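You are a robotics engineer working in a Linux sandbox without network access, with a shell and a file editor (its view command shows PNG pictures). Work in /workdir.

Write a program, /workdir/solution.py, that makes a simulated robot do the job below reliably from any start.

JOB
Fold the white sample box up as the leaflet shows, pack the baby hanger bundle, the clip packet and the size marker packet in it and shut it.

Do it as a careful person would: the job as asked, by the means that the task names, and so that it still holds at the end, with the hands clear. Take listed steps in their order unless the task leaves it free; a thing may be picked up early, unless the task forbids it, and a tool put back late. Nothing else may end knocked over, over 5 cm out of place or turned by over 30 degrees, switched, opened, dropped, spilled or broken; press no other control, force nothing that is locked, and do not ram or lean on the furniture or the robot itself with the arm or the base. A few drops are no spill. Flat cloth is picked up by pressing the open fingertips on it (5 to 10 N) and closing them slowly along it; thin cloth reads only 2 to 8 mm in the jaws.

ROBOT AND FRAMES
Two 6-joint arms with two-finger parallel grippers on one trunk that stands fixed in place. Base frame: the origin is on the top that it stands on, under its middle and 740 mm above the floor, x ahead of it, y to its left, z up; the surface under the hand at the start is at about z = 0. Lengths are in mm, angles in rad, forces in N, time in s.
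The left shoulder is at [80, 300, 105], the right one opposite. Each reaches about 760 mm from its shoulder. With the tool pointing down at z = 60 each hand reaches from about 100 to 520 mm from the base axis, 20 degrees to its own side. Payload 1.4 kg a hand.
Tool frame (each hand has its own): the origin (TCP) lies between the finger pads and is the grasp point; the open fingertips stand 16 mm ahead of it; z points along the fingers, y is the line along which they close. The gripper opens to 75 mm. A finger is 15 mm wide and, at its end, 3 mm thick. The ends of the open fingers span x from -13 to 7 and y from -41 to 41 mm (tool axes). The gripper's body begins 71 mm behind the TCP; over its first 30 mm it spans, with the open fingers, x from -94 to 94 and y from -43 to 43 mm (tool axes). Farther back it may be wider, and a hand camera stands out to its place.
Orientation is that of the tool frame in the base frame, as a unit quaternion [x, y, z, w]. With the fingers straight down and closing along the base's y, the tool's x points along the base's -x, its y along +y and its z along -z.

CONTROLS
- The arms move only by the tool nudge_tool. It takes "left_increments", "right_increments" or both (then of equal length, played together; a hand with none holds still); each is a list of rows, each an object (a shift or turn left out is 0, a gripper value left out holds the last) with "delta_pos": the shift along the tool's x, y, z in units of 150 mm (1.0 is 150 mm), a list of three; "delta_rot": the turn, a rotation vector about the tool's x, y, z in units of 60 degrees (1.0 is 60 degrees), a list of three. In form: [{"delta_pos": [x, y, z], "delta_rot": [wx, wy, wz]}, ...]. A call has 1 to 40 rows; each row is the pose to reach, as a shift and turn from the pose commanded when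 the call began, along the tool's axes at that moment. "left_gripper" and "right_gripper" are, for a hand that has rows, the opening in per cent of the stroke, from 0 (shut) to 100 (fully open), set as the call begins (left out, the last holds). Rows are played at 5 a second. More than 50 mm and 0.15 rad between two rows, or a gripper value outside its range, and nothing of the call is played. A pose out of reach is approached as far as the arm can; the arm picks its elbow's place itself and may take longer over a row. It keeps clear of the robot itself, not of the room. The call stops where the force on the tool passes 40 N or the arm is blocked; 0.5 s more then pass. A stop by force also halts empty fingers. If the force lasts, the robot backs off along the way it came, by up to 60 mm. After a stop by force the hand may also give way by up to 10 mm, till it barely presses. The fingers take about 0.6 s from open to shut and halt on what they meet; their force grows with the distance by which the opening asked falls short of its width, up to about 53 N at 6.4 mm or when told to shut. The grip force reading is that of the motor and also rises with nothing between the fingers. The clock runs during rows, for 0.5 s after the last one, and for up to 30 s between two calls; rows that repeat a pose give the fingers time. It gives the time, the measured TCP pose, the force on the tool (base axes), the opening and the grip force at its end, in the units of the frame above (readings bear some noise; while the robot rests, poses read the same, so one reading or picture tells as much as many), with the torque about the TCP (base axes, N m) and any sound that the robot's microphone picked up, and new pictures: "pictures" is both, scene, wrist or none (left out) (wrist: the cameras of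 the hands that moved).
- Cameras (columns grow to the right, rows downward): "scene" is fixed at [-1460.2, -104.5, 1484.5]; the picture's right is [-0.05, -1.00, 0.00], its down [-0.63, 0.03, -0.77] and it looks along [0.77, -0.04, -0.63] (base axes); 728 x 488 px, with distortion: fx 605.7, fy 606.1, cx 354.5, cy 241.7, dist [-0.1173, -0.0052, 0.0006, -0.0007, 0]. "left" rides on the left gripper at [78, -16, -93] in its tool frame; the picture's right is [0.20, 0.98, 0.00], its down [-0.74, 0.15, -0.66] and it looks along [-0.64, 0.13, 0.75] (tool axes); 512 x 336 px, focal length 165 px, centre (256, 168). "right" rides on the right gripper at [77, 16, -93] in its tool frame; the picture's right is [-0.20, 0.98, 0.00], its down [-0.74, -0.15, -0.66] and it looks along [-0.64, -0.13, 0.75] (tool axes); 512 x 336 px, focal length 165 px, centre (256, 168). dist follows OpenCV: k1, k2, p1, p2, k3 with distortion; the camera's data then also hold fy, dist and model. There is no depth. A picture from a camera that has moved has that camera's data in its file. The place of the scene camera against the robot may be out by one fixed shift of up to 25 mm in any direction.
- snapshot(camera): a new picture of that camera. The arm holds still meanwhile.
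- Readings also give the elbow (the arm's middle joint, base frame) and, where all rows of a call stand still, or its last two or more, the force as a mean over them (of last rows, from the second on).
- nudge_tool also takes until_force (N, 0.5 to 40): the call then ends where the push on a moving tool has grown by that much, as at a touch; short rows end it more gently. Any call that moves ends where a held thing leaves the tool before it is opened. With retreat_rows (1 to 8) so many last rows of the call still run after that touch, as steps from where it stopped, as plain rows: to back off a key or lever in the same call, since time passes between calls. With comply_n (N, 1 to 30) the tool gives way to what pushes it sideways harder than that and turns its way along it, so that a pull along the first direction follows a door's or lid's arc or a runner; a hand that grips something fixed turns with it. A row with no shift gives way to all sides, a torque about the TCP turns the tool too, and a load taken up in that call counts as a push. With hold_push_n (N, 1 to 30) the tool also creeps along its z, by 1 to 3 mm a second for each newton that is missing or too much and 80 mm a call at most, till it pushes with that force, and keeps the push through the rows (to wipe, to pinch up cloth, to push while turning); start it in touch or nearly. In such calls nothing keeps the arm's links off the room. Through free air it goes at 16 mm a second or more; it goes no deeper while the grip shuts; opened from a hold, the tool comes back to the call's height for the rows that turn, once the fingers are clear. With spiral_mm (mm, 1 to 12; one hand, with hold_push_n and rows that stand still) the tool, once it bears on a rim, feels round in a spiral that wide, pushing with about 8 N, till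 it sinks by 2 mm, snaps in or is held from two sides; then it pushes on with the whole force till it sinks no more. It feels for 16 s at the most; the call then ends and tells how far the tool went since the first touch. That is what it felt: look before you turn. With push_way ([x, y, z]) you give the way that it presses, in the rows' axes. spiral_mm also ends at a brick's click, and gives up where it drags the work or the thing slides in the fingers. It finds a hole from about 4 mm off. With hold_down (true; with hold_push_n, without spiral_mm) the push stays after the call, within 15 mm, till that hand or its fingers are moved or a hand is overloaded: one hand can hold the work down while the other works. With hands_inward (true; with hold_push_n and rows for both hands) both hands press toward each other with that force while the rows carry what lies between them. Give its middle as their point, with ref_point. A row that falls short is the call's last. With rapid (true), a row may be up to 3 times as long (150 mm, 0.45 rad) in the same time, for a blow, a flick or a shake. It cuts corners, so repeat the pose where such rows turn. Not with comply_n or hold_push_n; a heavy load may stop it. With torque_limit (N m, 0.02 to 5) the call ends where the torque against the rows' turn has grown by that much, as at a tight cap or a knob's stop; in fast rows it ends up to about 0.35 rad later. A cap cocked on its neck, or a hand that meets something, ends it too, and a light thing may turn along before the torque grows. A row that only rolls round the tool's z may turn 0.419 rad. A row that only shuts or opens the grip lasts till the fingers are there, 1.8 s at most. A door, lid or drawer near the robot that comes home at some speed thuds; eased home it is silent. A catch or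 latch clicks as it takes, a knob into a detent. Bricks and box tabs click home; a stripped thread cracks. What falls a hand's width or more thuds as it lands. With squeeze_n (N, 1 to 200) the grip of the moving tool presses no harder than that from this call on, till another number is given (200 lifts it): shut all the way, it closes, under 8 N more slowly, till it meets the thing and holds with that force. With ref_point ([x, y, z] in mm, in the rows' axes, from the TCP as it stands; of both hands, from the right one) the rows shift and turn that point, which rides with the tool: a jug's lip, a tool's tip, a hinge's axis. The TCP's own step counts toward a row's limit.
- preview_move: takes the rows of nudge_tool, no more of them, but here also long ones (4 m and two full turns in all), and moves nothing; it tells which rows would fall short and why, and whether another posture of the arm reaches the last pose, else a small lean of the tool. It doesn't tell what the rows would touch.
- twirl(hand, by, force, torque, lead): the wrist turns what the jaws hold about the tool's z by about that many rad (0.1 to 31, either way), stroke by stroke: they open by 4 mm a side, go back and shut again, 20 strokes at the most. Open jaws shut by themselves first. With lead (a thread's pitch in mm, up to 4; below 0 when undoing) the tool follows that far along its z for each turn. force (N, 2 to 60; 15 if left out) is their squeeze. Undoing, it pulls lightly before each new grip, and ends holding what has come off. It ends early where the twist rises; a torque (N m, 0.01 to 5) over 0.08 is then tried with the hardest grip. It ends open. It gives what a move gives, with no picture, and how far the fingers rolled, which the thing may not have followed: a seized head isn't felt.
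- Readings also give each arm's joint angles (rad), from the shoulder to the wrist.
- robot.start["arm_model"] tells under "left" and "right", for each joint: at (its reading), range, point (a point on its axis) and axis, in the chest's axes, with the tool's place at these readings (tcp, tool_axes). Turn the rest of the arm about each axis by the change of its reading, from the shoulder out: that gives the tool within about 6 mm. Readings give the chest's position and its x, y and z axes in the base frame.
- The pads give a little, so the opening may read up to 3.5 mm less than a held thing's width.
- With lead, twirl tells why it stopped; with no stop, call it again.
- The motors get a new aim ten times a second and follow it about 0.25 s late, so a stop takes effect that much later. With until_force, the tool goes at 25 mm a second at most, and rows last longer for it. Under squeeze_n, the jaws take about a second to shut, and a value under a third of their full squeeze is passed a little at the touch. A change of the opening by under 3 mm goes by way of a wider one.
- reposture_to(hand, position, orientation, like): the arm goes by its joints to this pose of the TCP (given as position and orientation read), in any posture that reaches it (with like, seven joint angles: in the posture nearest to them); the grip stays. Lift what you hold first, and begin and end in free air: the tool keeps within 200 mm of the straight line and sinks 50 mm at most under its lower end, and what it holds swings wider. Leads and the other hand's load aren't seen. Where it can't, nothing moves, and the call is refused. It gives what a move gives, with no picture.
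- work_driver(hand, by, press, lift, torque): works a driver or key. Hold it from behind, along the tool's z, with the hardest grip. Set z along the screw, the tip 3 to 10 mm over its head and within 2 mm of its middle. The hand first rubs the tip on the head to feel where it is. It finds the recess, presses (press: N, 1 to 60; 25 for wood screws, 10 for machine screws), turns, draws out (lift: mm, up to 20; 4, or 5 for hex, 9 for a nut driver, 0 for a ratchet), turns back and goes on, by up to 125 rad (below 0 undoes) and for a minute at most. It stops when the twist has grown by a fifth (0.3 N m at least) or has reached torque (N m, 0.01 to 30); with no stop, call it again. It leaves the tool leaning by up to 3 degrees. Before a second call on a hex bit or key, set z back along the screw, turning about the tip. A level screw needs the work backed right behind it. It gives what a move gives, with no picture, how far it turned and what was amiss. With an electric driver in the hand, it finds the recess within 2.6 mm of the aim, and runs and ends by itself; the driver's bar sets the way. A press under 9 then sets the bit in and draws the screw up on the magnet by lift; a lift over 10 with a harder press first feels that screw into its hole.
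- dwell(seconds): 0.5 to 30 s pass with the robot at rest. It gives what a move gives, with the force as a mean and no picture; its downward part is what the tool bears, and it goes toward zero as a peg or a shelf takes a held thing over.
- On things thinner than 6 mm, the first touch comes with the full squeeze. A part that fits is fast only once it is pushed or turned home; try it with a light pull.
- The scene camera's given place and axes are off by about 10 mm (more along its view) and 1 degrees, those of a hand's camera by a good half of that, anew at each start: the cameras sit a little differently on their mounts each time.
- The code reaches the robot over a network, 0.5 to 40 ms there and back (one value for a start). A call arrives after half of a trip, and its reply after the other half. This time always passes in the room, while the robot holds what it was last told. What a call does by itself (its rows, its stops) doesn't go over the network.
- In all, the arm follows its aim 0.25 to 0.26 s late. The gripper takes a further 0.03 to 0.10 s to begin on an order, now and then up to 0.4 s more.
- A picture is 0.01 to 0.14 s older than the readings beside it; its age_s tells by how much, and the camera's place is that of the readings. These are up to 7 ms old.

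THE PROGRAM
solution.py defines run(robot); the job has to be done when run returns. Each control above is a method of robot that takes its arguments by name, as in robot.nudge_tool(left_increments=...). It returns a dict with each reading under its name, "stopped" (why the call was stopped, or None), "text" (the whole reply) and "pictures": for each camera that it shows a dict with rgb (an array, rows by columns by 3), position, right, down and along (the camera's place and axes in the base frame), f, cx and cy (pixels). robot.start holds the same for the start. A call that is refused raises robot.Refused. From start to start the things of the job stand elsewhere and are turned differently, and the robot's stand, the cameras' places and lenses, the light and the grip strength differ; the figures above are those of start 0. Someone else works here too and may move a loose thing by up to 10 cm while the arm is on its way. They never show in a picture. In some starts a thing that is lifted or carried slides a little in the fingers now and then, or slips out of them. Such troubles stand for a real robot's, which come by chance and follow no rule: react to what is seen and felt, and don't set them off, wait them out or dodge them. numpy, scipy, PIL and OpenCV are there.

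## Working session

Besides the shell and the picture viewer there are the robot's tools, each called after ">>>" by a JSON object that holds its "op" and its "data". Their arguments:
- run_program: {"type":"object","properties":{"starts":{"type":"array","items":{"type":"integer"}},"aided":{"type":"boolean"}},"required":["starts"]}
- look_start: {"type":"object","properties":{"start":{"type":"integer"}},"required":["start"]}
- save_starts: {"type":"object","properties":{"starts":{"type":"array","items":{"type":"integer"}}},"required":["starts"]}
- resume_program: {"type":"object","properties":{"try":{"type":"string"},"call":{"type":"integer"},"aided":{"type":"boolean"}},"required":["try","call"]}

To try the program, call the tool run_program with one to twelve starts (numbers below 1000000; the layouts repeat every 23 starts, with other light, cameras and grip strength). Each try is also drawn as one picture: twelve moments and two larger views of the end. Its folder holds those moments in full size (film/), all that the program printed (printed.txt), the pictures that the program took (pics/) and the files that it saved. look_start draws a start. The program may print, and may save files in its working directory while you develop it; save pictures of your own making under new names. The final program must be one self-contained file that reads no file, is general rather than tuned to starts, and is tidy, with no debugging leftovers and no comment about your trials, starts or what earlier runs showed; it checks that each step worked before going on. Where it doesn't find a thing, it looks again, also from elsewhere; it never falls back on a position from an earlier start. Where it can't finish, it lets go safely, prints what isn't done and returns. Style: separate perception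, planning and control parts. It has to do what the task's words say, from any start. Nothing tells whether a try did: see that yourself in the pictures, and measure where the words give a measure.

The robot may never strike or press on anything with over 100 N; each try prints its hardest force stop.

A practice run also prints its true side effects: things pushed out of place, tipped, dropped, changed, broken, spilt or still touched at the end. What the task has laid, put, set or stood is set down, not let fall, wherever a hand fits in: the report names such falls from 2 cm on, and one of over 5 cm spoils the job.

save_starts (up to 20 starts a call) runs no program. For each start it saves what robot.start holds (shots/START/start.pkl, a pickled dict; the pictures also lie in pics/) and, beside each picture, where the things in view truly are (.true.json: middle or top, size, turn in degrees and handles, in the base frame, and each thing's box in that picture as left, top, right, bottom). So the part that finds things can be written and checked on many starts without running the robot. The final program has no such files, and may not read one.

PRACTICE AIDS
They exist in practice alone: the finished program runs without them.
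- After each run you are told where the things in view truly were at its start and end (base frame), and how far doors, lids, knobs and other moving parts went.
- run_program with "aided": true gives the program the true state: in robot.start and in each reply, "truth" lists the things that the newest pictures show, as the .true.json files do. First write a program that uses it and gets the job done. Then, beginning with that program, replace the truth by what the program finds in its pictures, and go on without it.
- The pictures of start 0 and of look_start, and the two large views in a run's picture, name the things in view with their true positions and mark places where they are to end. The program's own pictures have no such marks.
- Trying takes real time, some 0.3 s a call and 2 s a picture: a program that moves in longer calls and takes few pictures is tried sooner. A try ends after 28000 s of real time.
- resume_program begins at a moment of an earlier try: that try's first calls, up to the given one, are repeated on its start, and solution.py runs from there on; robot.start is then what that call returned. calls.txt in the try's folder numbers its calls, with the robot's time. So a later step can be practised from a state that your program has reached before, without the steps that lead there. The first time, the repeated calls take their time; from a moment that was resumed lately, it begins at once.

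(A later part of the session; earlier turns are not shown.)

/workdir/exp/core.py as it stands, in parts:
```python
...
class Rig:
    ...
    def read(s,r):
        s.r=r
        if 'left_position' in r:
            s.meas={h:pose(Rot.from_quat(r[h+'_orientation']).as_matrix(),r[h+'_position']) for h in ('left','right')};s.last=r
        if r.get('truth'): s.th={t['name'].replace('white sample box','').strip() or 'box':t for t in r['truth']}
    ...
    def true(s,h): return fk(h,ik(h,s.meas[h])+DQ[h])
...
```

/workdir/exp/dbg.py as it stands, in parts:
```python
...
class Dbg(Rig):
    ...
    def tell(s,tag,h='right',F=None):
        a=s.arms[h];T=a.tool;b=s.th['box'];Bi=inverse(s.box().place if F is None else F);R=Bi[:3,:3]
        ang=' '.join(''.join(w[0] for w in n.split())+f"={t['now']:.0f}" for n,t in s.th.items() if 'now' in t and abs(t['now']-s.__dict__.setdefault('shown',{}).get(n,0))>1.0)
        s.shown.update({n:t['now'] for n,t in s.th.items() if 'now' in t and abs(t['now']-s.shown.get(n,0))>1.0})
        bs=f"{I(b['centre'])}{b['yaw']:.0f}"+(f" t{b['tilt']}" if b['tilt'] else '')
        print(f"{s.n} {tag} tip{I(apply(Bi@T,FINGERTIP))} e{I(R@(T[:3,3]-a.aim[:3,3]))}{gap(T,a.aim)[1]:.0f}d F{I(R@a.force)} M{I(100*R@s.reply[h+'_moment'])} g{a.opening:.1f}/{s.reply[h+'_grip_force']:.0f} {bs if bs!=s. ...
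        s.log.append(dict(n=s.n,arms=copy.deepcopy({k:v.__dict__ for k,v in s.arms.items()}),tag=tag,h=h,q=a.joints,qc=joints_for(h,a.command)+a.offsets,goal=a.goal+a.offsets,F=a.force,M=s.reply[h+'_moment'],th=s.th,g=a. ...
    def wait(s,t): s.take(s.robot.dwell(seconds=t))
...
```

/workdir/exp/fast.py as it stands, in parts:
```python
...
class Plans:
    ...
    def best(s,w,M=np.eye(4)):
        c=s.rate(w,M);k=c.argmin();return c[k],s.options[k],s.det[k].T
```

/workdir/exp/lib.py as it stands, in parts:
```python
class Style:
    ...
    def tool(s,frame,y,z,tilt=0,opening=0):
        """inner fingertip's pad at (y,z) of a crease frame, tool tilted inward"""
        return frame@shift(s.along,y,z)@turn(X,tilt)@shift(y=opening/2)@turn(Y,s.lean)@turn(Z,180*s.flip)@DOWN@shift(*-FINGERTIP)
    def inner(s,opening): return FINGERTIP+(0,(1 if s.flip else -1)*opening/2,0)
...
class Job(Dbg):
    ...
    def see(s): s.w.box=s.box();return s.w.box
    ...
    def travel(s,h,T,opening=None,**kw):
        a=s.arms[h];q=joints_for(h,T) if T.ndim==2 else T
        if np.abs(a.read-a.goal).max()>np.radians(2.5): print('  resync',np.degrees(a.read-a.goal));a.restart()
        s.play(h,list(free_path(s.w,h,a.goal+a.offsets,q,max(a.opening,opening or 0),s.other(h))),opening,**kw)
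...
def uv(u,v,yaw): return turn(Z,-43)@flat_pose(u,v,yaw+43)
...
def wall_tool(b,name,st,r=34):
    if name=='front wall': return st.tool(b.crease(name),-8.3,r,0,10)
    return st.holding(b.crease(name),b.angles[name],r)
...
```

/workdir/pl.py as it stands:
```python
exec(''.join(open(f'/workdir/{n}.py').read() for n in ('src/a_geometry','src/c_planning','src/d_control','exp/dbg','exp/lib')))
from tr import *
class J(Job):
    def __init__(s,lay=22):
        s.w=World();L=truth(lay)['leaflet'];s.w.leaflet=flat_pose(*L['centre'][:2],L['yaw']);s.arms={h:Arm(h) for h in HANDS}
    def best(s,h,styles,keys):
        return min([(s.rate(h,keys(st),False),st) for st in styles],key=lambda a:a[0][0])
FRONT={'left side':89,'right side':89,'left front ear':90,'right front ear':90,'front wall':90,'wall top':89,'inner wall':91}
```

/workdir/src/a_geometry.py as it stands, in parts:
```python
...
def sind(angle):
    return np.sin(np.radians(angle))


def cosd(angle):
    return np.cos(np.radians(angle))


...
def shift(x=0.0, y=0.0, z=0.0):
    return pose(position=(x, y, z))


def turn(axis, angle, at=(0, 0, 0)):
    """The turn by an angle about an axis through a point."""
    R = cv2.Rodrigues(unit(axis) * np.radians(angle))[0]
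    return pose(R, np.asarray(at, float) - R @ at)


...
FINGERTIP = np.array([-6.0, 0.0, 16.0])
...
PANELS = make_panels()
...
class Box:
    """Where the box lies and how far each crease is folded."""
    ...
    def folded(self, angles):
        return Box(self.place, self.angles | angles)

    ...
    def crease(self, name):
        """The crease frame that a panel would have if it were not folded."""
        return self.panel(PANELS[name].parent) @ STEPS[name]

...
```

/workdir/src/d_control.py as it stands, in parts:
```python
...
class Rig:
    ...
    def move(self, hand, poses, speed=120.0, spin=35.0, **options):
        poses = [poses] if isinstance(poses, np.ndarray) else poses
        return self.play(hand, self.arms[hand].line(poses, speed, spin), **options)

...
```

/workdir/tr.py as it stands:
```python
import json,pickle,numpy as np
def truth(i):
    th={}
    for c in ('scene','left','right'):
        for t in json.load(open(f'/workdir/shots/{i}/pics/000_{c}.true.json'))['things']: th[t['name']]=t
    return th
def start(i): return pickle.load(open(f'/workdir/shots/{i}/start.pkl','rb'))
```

>>> {"op": "resume_program", "data": {"try": "048_start12", "call": 359, "aided": true}}

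```text
start 12: the program ran to its end; ended at 1029 s after 110 calls; force stops 0; side effects: none; picture: runs/051_start12/film.png
truly, at the start (base frame, mm): white sample box middle [320.0, -315.0, 2.0], turned 53.0 degrees; baby hanger bundle middle [210.0, 102.0, 8.0], turned 49.0 degrees; white sample box inside top [319.0, -314.0, 3.0], turned 53.0 degrees; clip packet middle [310.0, 314.0, 9.0], turned -21.0 degrees; size marker packet middle [537.0, -549.0, 9.0], turned -139.0 degrees; white sample box right side middle [405.0, -203.0, 2.0], turned to 0.0 degrees (shut 90.0, open 0.0); white sample box front wall middle [417.0, -388.0, 2.0], turned to -0.0 degrees (shut 90.0, open 0.0); white sample box right front ear middle [499.0, -274.0, 2.0], turned to -0.0 degrees (shut 90.0, open 0.0); white sample box wall top middle [443.0, -408.0, 2.0], turned to -0.0 degrees (shut 90.0, open 0.0); white sample box inner wall middle [468.0, -427.0, 2.0], turned to -0.0 degrees (shut 90.0, open 0.0); white sample box back wall middle [224.0, -242.0, 2.0], turned to -0.0 degrees (shut 90.0, open 0.0); white sample box right back ear middle [311.0, -132.0, 2.0], turned to 0.0 degrees (shut 90.0, open 0.0); leaflet middle [572.0, -137.0, 133.0], turned -34.0 degrees; white sample box left side middle [236.0, -427.0, 2.0], turned to 0.0 degrees (shut 90.0, open 0.0); white sample box left front ear middle [330.0, -498.0, 2.0], turned to -0.0 degrees (shut 90.0, open 0.0); white sample box left back ear middle [142.0, -356.0, 2.0], turned to 0.0 degrees (shut 90.0, open 0.0)
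truly, at the end (base frame, mm): white sample box middle [385.0, -412.0, 2.0], turned 29.0 degrees; baby hanger bundle middle [210.0, 102.0, 8.0], turned 49.0 degrees; white sample box inside top [384.0, -410.0, 3.0], turned 29.0 degrees; clip packet middle [310.0, 314.0, 9.0], turned -21.0 degrees; size marker packet middle [559.0, -602.0, 9.0], turned -134.0 degrees; white sample box lid flap middle [217.0, -108.0, 2.0], turned to 0.0 degrees (shut 90.0, open 0.0); white sample box lid middle [271.0, -205.0, 2.0], turned to -0.0 degrees (shut 90.0, open 0.0); white sample box left lid wing middle [176.0, -253.0, 24.0], turned to 91.3 degrees (shut 90.0, open 0.0); white sample box right lid wing middle [363.0, -150.0, 24.0], turned to 89.7 degrees (shut 90.0, open 0.0); white sample box back wall middle [327.0, -306.0, 2.0], turned to 0.0 degrees (shut 90.0, open 0.0); white sample box left back ear middle [269.0, -372.0, 31.0], turned to 84.8 degrees (shut 90.0, open 0.0); white sample box right back ear middle [412.0, -291.0, 31.0], turned to 80.8 degrees (shut 90.0, open 0.0); white sample box left side middle [287.0, -466.0, 31.0], turned to 89.3 degrees (shut 90.0, open 0.0); white sample box right side middle [483.0, -358.0, 31.0], turned to 90.0 degrees (shut 90.0, open 0.0); leaflet middle [586.0, -127.0, 133.0], turned -38.0 degrees; white sample box inner wall middle [426.0, -486.0, 31.0], turned to 91.5 degrees (shut 90.0, open 0.0)
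truly, parts that move: white sample box right side turns from 90 (shut) to 0 (open) degrees: 0 at the start, 0 to 90.1 on the way, 90 at the end; white sample box front wall turns from 90 (shut) to 0 (open) degrees: -0 at the start, -0 to 89.5 on the way, 89.5 at the end; white sample box right front ear turns from 90 (shut) to 0 (open) degrees: -0 at the start, -0 to -0 on the way, -0 at the end; white sample box wall top turns from 90 (shut) to 0 (open) degrees: -0 at the start, -0 to 88.1 on the way, 87.9 at the end; white sample box inner wall turns from 90 (shut) to 0 (open) degrees: -0 at the start, -0 to 91.5 on the way, 91.5 at the end; white sample box back wall turns from 90 (shut) to 0 (open) degrees: -0 at the start, -0.6 to -0 on the way, 0 at the end; white sample box right back ear turns from 90 (shut) to 0 (open) degrees: 0 at the start, 0 to 80.9 on the way, 80.8 at the end; white sample box left side turns from 90 (shut) to 0 (open) degrees: 0 at the start, 0 to 89.5 on the way, 89.3 at the end
] M[-4 1 9] g1.8/50 [458 -540 2]53 llw=137
423 plant tip[-69 249 7] e[0 -5 -3]1d F[-5 1 9] M[-5 0 0] g11.8/0 [459 -539 2]52 llw=162
424 held tip[-69 249 6] e[0 -5 -3]0d F[-4 1 9] M[4 3 2] g11.8/0  
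425 rest tip[-108 253 31] e[-2 1 -4]2d F[1 -1 -4] M[-3 5 -9] g11.5/0 [458 -539 2]51 llw=91
427 out tip[-106 248 73] e[0 -4 -4]1d F[1 -1 -2] M[-8 2 -8] g24.0/0  
  choose right ('left side', (s-25 l15 f1)) cost 0.0 margin 13 clear 38 own 122
430 grip tip[-109 -24 27] e[0 0 -8]1d F[-3 -9 0] M[8 11 7] g2.3/50 [457 -541 2]51 
431 carried tip[-109 -21 30] e[-2 -1 -6]1d F[2 -5 2] M[5 1 10] g2.3/50 [408 -447 7]30 t1 
433 out tip[-110 -32 79] e[2 -7 -3]2d F[2 0 -2] M[-8 1 -10] g24.1/0 [409 -447 2]30 
  choose right (s-30 l0 f0) cost 0.3 margin 17 clear 9 own 36
   t0 -3.7 cop 0.90 Fz 20
437 pinch tip[-30 346 -3] e[-1 1 -4]1d F[1 2 16] M[-11 -9 4] g45.8/4 [406 -445 2]30 
438 lift tip[-30 344 5] e[-1 1 -6]1d F[0 2 24] M[-49 -19 -8] g44.1/0  
439 roll tip[-31 326 0] e[-1 -9 -17]3d F[-3 3 15] M[-2 -5 -5] g0.2/0 [406 -443 2]30 
440 back tip[-29 324 -1] e[0 4 -3]2d F[-3 0 7] M[7 -6 11] g0.0/39 [405 -443 2]30 
442 out tip[-24 315 58] e[4 -2 -5]2d F[0 0 -2] M[-2 -3 -6] g23.7/0 [403 -439 2]30 
   t0 -3.7 cop 0.86 Fz 19
446 pinch tip[-38 345 -3] e[-2 1 -4]1d F[-1 1 16] M[-14 -5 -8] g45.1/2 [401 -436 2]29 
447 lift tip[-39 343 5] e[-3 1 -6]1d F[0 1 25] M[-53 -25 -7] g43.7/0  
448 roll tip[-38 328 3] e[-2 -6 -14]3d F[-2 3 15] M[-4 -10 -7] g9.8/0 [400 -435 2]29 
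449 back tip[-36 322 -1] e[0 3 -3]2d F[-3 -1 6] M[7 -5 10] g0.0/38 [400 -434 2]29 
451 out tip[-31 313 59] e[3 -3 -4]2d F[0 1 -3] M[-4 -7 -3] g24.1/0 [397 -430 2]29 
   t0 -3.7 cop 0.79 Fz 19
455 pinch tip[-31 345 -3] e[-2 0 -4]1d F[2 1 16] M[-9 -9 2] g46.4/4 [395 -427 2]29 
456 lift tip[-31 343 6] e[-2 0 -6]1d F[-1 1 22] M[-41 -15 -8] g44.2/0 [395 -428 2]29 
457 roll tip[-31 327 2] e[-1 -8 -15]3d F[-3 3 15] M[-1 -11 -8] g9.3/0 [394 -426 2]29 
458 back tip[-30 321 -1] e[-1 3 -3]2d F[-4 0 6] M[4 -8 14] g0.0/38 [393 -425 2]29 
460 out tip[-25 311 59] e[4 -3 -5]1d F[0 1 -2] M[0 -6 -7] g23.9/0 [390 -420 2]29 
   t0 -3.7 cop 0.82 Fz 20
464 pinch tip[-30 346 -3] e[-1 2 -4]1d F[1 1 17] M[-8 0 -7] g45.8/5 [388 -417 2]29 
465 lift tip[-31 345 6] e[-1 2 -6]1d F[2 2 20] M[-40 -5 -8] g43.8/0  
466 roll tip[-31 326 -1] e[-1 -9 -18]4d F[-2 1 13] M[6 5 -6] g0.0/39 [387 -416 2]29 
467 back tip[-30 324 0] e[-1 4 -3]2d F[-3 -1 7] M[12 -3 5] g0.0/39  
469 out tip[-26 315 59] e[3 -2 -5]2d F[-1 1 -3] M[0 -7 -3] g24.2/0 [385 -412 2]29 
FAIL flap
```

```bash
cd /workdir; head -64 runs/051_start12/printed.txt | cut -c1-105 | grep -v ' out '; python3 - <<'E'
import json
for t in json.load(open('/workdir/shots/12/pics/000_scene.true.json'))['things']+json.load(open('/workdir/shots/3/pics/000_scene.true.json'))['things']:
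    if 'flap' in t['name'] or 'left lid wing' in t['name']: print({k:t[k] for k in t if k in('name','size','centre','yaw')})
E
```

```text
360 s tip[-110 -32 81] e[2 -7 0]2d F[0 7 -3] M[-5 8 -1] g24.2/0 [453 -535 2]50 ls=90 lbe=85 wt=88 iw=91 f
  choose right (s0 l0 f0) cost 0.4 margin 11 clear 9 own 36
   t0 -3.7 cop 0.80 Fz 18
364 pinch tip[129 254 -2] e[2 -2 -4]1d F[3 -1 15] M[-5 29 -5] g46.8/9 [453 -534 2]49 
365 lift tip[126 256 6] e[1 1 -6]1d F[5 -2 20] M[-3 65 -2] g46.7/8  rlw=24
366 roll tip[122 258 12] e[2 2 -6]1d F[6 -1 19] M[-2 41 -5] g46.7/18  rlw=43
367 roll tip[117 260 18] e[3 4 -6]1d F[5 0 24] M[-11 21 -5] g45.3/17  rlw=64
   t0 0.0 cop -0.75 Fz 17
374 pinch tip[121 252 -2] e[-3 -2 -5]1d F[1 -1 22] M[-6 40 0] g38.6/6  rlw=44
375 roll tip[110 253 0] e[-15 0 -10]5d F[0 -1 22] M[-13 34 -1] g15.4/1  rlw=90
376 roll tip[104 258 -4] e[-8 4 -12]4d F[1 0 24] M[-8 82 1] g2.6/23  rlw=124
377 back tip[107 253 2] e[3 -2 -1]1d F[-3 2 7] M[14 -6 9] g2.6/21 [457 -532 2]50 rlw=79
381 up tip[117 254 33] e[0 0 -1]0d F[0 0 2] M[1 5 -4] g44.4/0  
382 regrip tip[115 252 33] e[-2 -1 -1]0d F[1 -1 6] M[-15 1 -12] g1.9/50 [455 -533 2]51 rlw=73
383 over tip[82 256 22] e[-1 -2 -3]1d F[0 1 8] M[-2 9 -8] g1.9/50 [459 -536 2]51 rlw=136
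384 plant tip[75 258 4] e[3 0 -5]0d F[2 -1 10] M[5 0 -6] g11.1/0  rlw=160
385 held tip[75 258 4] e[3 0 -5]1d F[3 0 10] M[7 1 -7] g11.1/1  
386 rest tip[109 256 32] e[5 -2 -3]2d F[-2 3 -1] M[-3 -6 4] g11.0/0 [460 -536 2]51 rlw=90
  choose right (s0 l0 f1) cost 0.3 margin 17 clear 9 own 38
   t0 -3.7 cop 0.78 Fz 19
392 pinch tip[-129 258 -3] e[-2 2 -4]1d F[-2 -2 16] M[-3 -24 1] g46.7/4 [459 -536 2]52 
393 lift tip[-126 257 6] e[0 2 -6]1d F[-2 0 22] M[-12 -42 4] g44.5/0  
394 roll tip[-111 257 3] e[7 1 -14]3d F[-2 3 18] M[-8 1 10] g10.2/0 [459 -537 2]52 
395 back tip[-106 255 -1] e[-4 0 -3]2d F[1 3 6] M[-7 12 -9] g0.0/32 [458 -537 2]52 
   t0 -3.7 cop -0.90 Fz 17
   t0 -4.6 cop -0.84 Fz 17
   t0 -5.5 cop -0.80 Fz 15
   t0 -6.4 cop -0.76 Fz 12
404 pinch tip[-129 253 -5] e[1 0 -5]1d F[1 2 12] M[1 -46 -10] g50.4/17 [454 -539 2]53 
405 lift tip[-127 252 6] e[2 -1 -5]2d F[-2 -2 21] M[9 -65 3] g47.9/10  llw=28
406 roll tip[-124 252 14] e[0 -1 -5]1d F[-3 1 23] M[-16 -53 -13] g46.1/17  llw=49
407 roll tip[-118 253 21] e[-1 0 -3]1d F[-4 2 23] M[-20 -24 -9] g45.1/18  llw=69
   t0 0.0 cop -0.82 Fz 17
414 pinch tip[-117 252 -2] e[5 -2 -5]2d F[-1 -1 23] M[-5 -46 5] g30.9/4 [455 -540 2]53 llw=50
415 roll tip[-107 252 0] e[14 -2 -9]5d F[0 -1 23] M[-5 -65 11] g9.7/11  llw=93
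416 back tip[-102 252 -1] e[0 -3 -3]1d F[2 2 5] M[4 -6 -5] g2.4/20 [453 -545 2]53 llw=77
420 up tip[-120 255 31] e[-1 1 -3]0d F[-1 0 3] M[7 1 5] g43.6/0  
421 regrip tip[-122 251 36] e[6 -2 2]2d F[-3 -2 10] M[-6 -17 13] g2.2/50 [462 -537 2]50 llw=63
422 over tip[-75 252 29] e[0 -4 4]2d F[-1 3 7] M[-4 1 9] g1.8/50 [458 -540 2]53 llw=137
423 plant tip[-69 249 7] e[0 -5 -3]1d F[-5 1 9] M[-5 0 0] g11.8/0 [459 -539 2]52 llw=162
424 held tip[-69 249 6] e[0 -5 -3]0d F[-4 1 9] M[4 3 2] g11.8/0  
425 rest tip[-108 253 31] e[-2 1 -4]2d F[1 -1 -4] M[-3 5 -9] g11.5/0 [458 -539 2]51 llw=91
  choose right ('left side', (s-25 l15 f1)) cost 0.0 margin 13 clear 38 own 122
430 grip tip[-109 -24 27] e[0 0 -8]1d F[-3 -9 0] M[8 11 7] g2.3/50 [457 -541 2]51 
431 carried tip[-109 -21 30] e[-2 -1 -6]1d F[2 -5 2] M[5 1 10] g2.3/50 [408 -447 7]30 t1 
  choose right (s-30 l0 f0) cost 0.3 margin 17 clear 9 own 36
   t0 -3.7 cop 0.90 Fz 20
437 pinch tip[-30 346 -3] e[-1 1 -4]1d F[1 2 16] M[-11 -9 4] g45.8/4 [406 -445 2]30 
438 lift tip[-30 344 5] e[-1 1 -6]1d F[0 2 24] M[-49 -19 -8] g44.1/0  
439 roll tip[-31 326 0] e[-1 -9 -17]3d F[-3 3 15] M[-2 -5 -5] g0.2/0 [406 -443 2]30 
440 back tip[-29 324 -1] e[0 4 -3]2d F[-3 0 7] M[7 -6 11] g0.0/39 [405 -443 2]30 
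   t0 -3.7 cop 0.86 Fz 19
446 pinch tip[-38 345 -3] e[-2 1 -4]1d F[-1 1 16] M[-14 -5 -8] g45.1/2 [401 -436 2]29 
447 lift tip[-39 343 5] e[-3 1 -6]1d F[0 1 25] M[-53 -25 -7] g43.7/0  
448 roll tip[-38 328 3] e[-2 -6 -14]3d F[-2 3 15] M[-4 -10 -7] g9.8/0 [400 -435 2]29 
```

```bash
cd /workdir
cat >> exp/lib.py <<'E'
def stroke(s,h,name,st,top,S=17,P=21):
    b=s.see();C=b.crease(name);L=PANELS[name].length;A=s.arms[h];now=b.angles[name];flat=now<6
    op=min(75,L*cosd(now)+(12 if flat else 20));t=-2.7 if flat else 0;w=L*cosd(now)
    T=lambda t,w,y=-3,z=1.5:st.tool(C,y,z,t,w);last=0
    s.travel(h,shift(z=15+L*sind(now))@T(t,op),op,squeeze_n=200);s.move(h,T(t,op),speed=50)
    for k in range(6):
        s.move(h,T(t,op),push=(-Z*P,st.inner(op)),hold=1)
        F=C[:3,:3].T@A.force;M=C[:3,:3].T@s.reply[h+'_moment']*1000;cop=(M[0]-16*F[1])/F[2]/(op/2+1.5);print('   t0 %.1f cop %.2f Fz %.0f'%(t,cop,F[2]))
        if not flat or -.7<cop<.55 or last*cop<0: break
        t+=.7*np.sign(cop);last=cop
    push=(-Z*P,st.inner(w))
    s.move(h,T(t,w+2 if now<15 else w-8),opening=0,squeeze_n=S,push=push,hold=4);s.tell('pinch',h)
    if now<15: s.move(h,[T(2,w+2),T(8,w+2),T(20,w+2)],spin=25,push=push);s.tell('lift',h);t=20
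    while t<top and A.opening>12:
        t=min(top,t+20);s.move(h,T(t,A.opening+2,-1),spin=25,push=push,opening=0);s.tell('roll',h)
    if A.opening>12: s.wait(2)
    else: t=-12;s.move(h,T(t,3),spin=35,push=(-Z*6,FINGERTIP));s.tell('back',h)
    op=min(75,A.opening+24)
    s.move(h,T(t,op,-3,5),opening=op,squeeze_n=200,hold=1);s.move(h,[T(t*.7,op,-5,25),T(0,op,-8,L+12)]);s.tell('out',h)
Job.stroke=stroke
def tilted(b,a): return Box(b.place@turn(X,-a,(0,91.5,1.5)),b.angles|{'back wall':a})
E
cat > p5.py <<'E'
exec(open('pl.py').read());exec(open('exp/fast.py').read())
g=J(22)
b=Box(np.eye(4),FRONT|{'left back ear':85,'right back ear':85,'left lid wing':90,'right lid wing':90,'tuck':55})
for n in ('left side','right side','front wall'):
  for top in (60,75,88):
    ig=[n,'inner wall','wall top','left front ear','right front ear'] if n=='front wall' else [n]
    keys=lambda st:[(wall_tool(bb,n,st),3,bb,ig) for bb in (b,tilted(b,top/2),tilted(b,top),b.folded({'back wall':45}))]+[(wall_tool(b,n,st,75),30,b.folded({'back wall':45}),ig)]
    P=Plans('right',[Style(a,l,f) for a in (-55,-25,0,25,55) for l in (-60,-45,-30,-15,0,15,30,45,60) for f in (0,1)],keys)
    print(n,top,' '.join('%.1f%s'%P.best(g.w,uv(*p))[:2] for p in ((500,-35,30),(550,-40,30),(600,-45,30),(600,-45,47),(660,-45,40))))
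E
python3 p5.py
```

```text
left side 60 1.5(s0 l-15 f1) 0.0(s-25 l0 f1) 0.0(s-25 l0 f1) 12.8(s-25 l0 f1) 0.7(s0 l0 f1)
left side 75 21.2(s55 l-30 f1) 1.5(s0 l-15 f1) 3.8(s-55 l0 f1) 31.4(s-55 l0 f1) 19.7(s-25 l0 f1)
left side 88 1004.6(s55 l15 f0) 1001.4(s55 l-30 f1) 15.5(s-55 l0 f1) 1002.7(s25 l-15 f1) 1004.5(s-25 l0 f1)
right side 60 0.8(s25 l0 f0) 0.9(s55 l-15 f0) 7.0(s55 l-30 f0) 13.5(s55 l-30 f0) 13.5(s55 l-30 f0)
right side 75 12.4(s-25 l15 f0) 14.1(s0 l0 f0) 17.7(s55 l-15 f0) 24.7(s55 l-15 f0) 20.1(s-25 l-15 f0)
right side 88 25.7(s-55 l15 f1) 1002.0(s-55 l15 f0) 1002.5(s-55 l0 f1) 41.3(s-25 l0 f0) 1009.8(s-55 l0 f0)
front wall 60 0.0(s-55 l15 f1) 0.0(s-55 l15 f1) 0.0(s-55 l30 f1) 3.9(s55 l30 f0) 0.0(s-55 l45 f0)
front wall 75 0.0(s-55 l30 f1) 0.0(s-55 l15 f1) 0.0(s-55 l30 f1) 18.2(s55 l30 f0) 0.4(s-55 l45 f0)
front wall 88 1.6(s-55 l30 f1) 0.9(s-55 l15 f1) 0.3(s-55 l15 f1) 46.8(s-55 l15 f1) 21.7(s-55 l45 f0)
```

```bash
cd /workdir && ls -la . src exp && wc -l src/*.py exp/*.py
```

```text
.:
total 200
drwxr-xr-x 10 agent agent  4096 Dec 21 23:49 .
drwxr-xr-x 22 root  root   4096 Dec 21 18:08 ..
drwxr-xr-x  2 agent agent  4096 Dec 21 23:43 __pycache__
-rw-r--r--  1 agent agent   619 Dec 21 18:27 a1.py
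-rw-r--r--  1 agent agent  4113 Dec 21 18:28 a2.py
-rw-r--r--  1 agent agent  3172 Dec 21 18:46 a3.py
-rw-r--r--  1 agent agent  1214 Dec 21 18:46 a4.py
-rw-r--r--  1 agent agent   594 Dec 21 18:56 a5.py
-rw-r--r--  1 agent agent   746 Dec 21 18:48 a6.py
-rw-r--r--  1 agent agent  1473 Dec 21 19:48 a7.py
-rw-r--r--  1 agent agent   737 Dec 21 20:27 a8.py
drwxr-xr-x  2 agent agent  4096 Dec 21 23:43 exp
-rw-r--r--  1 agent agent  1361 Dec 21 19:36 lay.py
-rwxr-xr-x  1 agent agent    88 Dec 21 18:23 mk.sh
-rw-r--r--  1 agent agent   812 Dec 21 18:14 mont.py
-rw-r--r--  1 agent agent   705 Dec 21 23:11 p1.py
-rw-r--r--  1 agent agent   885 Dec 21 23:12 p2.py
-rw-r--r--  1 agent agent  2112 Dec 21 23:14 p3.py
-rw-r--r--  1 agent agent  1936 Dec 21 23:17 p4.py
-rw-r--r--  1 agent agent   792 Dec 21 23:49 p5.py
drwxr-xr-x  2 agent agent  4096 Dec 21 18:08 pics
-rw-r--r--  1 agent agent   560 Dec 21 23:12 pl.py
-rw-r--r--  1 agent agent   547 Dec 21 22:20 pt.py
-rw-r--r--  1 agent agent   451 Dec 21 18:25 pv.py
drwxr-xr-x 53 agent agent  4096 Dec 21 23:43 runs
drwxr-xr-x 42 agent agent  4096 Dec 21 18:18 shots
-rw-r--r--  1 agent agent 48012 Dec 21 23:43 solution.py
drwxr-xr-x  2 agent agent  4096 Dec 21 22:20 src
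drwxr-xr-x  3 agent agent  4096 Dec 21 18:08 start0
-rw-r--r--  1 agent agent   878 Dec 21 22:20 t1.py
-rw-r--r--  1 agent agent  1118 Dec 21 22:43 t2.py
-rw-r--r--  1 agent agent  1120 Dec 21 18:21 topv.py
-rw-r--r--  1 agent agent   291 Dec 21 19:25 tr.py
drwxr-xr-x  2 agent agent  4096 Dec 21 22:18 v
-rwxr-xr-x  1 agent agent   105 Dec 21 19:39 x.sh

exp:
total 156
drwxr-xr-x  2 agent agent  4096 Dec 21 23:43 .
drwxr-xr-x 10 agent agent  4096 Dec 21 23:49 ..
-rw-r--r--  1 agent agent  6863 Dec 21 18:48 core.py
-rw-r--r--  1 agent agent  2921 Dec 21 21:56 dbg.py
-rw-r--r--  1 agent agent  1179 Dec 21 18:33 e1.py
-rw-r--r--  1 agent agent   773 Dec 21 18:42 e2.py
-rw-r--r--  1 agent agent   956 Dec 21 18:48 e3.py
-rw-r--r--  1 agent agent  1967 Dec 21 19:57 fake.py
-rw-r--r--  1 agent agent  1412 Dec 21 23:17 fast.py
-rw-r--r--  1 agent agent 22301 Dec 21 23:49 lib.py
-rw-r--r--  1 agent agent  2703 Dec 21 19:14 x1.py
-rw-r--r--  1 agent agent  1051 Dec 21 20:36 x10.py
-rw-r--r--  1 agent agent  1251 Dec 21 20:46 x11.py
-rw-r--r--  1 agent agent   325 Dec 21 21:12 x12.py
-rw-r--r--  1 agent agent   255 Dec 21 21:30 x13.py
-rw-r--r--  1 agent agent   356 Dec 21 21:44 x14.py
-rw-r--r--  1 agent agent   340 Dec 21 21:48 x15.py
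-rw-r--r--  1 agent agent   606 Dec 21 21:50 x16.py
-rw-r--r--  1 agent agent   465 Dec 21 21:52 x17.py
-rw-r--r--  1 agent agent   940 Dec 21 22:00 x18.py
-rw-r--r--  1 agent agent   840 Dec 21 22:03 x19.py
-rw-r--r--  1 agent agent  2470 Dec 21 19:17 x2.py
-rw-r--r--  1 agent agent   809 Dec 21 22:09 x20.py
-rw-r--r--  1 agent agent   571 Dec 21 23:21 x21.py
-rw-r--r--  1 agent agent   286 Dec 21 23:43 x22.py
-rw-r--r--  1 agent agent   781 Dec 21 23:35 x23.py
-rw-r--r--  1 agent agent   563 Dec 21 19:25 x3.py
-rw-r--r--  1 agent agent   687 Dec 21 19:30 x4.py
-rw-r--r--  1 agent agent   250 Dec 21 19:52 x5.py
-rw-r--r--  1 agent agent  1013 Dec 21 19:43 x6.py
-rw-r--r--  1 agent agent   363 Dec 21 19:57 x7.py
-rw-r--r--  1 agent agent   410 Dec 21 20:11 x8.py
-rw-r--r--  1 agent agent   155 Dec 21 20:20 x9.py

src:
total 56
drwxr-xr-x  2 agent agent  4096 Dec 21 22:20 .
drwxr-xr-x 10 agent agent  4096 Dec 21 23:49 ..
-rw-r--r--  1 agent agent  9704 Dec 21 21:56 a_geometry.py
-rw-r--r--  1 agent agent 15724 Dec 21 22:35 b_perception.py
-rw-r--r--  1 agent agent  8592 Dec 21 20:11 c_planning.py
-rw-r--r--  1 agent agent  5616 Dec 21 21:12 d_control.py
  248 src/a_geometry.py
  309 src/b_perception.py
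  169 src/c_planning.py
  131 src/d_control.py
  111 exp/core.py
   43 exp/dbg.py
   23 exp/e1.py
   12 exp/e2.py
   17 exp/e3.py
   31 exp/fake.py
   20 exp/fast.py
  298 exp/lib.py
   40 exp/x1.py
   13 exp/x10.py
   18 exp/x11.py
    4 exp/x12.py
    4 exp/x13.py
    4 exp/x14.py
    4 exp/x15.py
    7 exp/x16.py
    9 exp/x17.py
   16 exp/x18.py
   15 exp/x19.py
   39 exp/x2.py
   12 exp/x20.py
   12 exp/x21.py
    6 exp/x22.py
   10 exp/x23.py
   11 exp/x3.py
   14 exp/x4.py
    6 exp/x5.py
   17 exp/x6.py
    8 exp/x7.py
    9 exp/x8.py
    3 exp/x9.py
 1693 total
```

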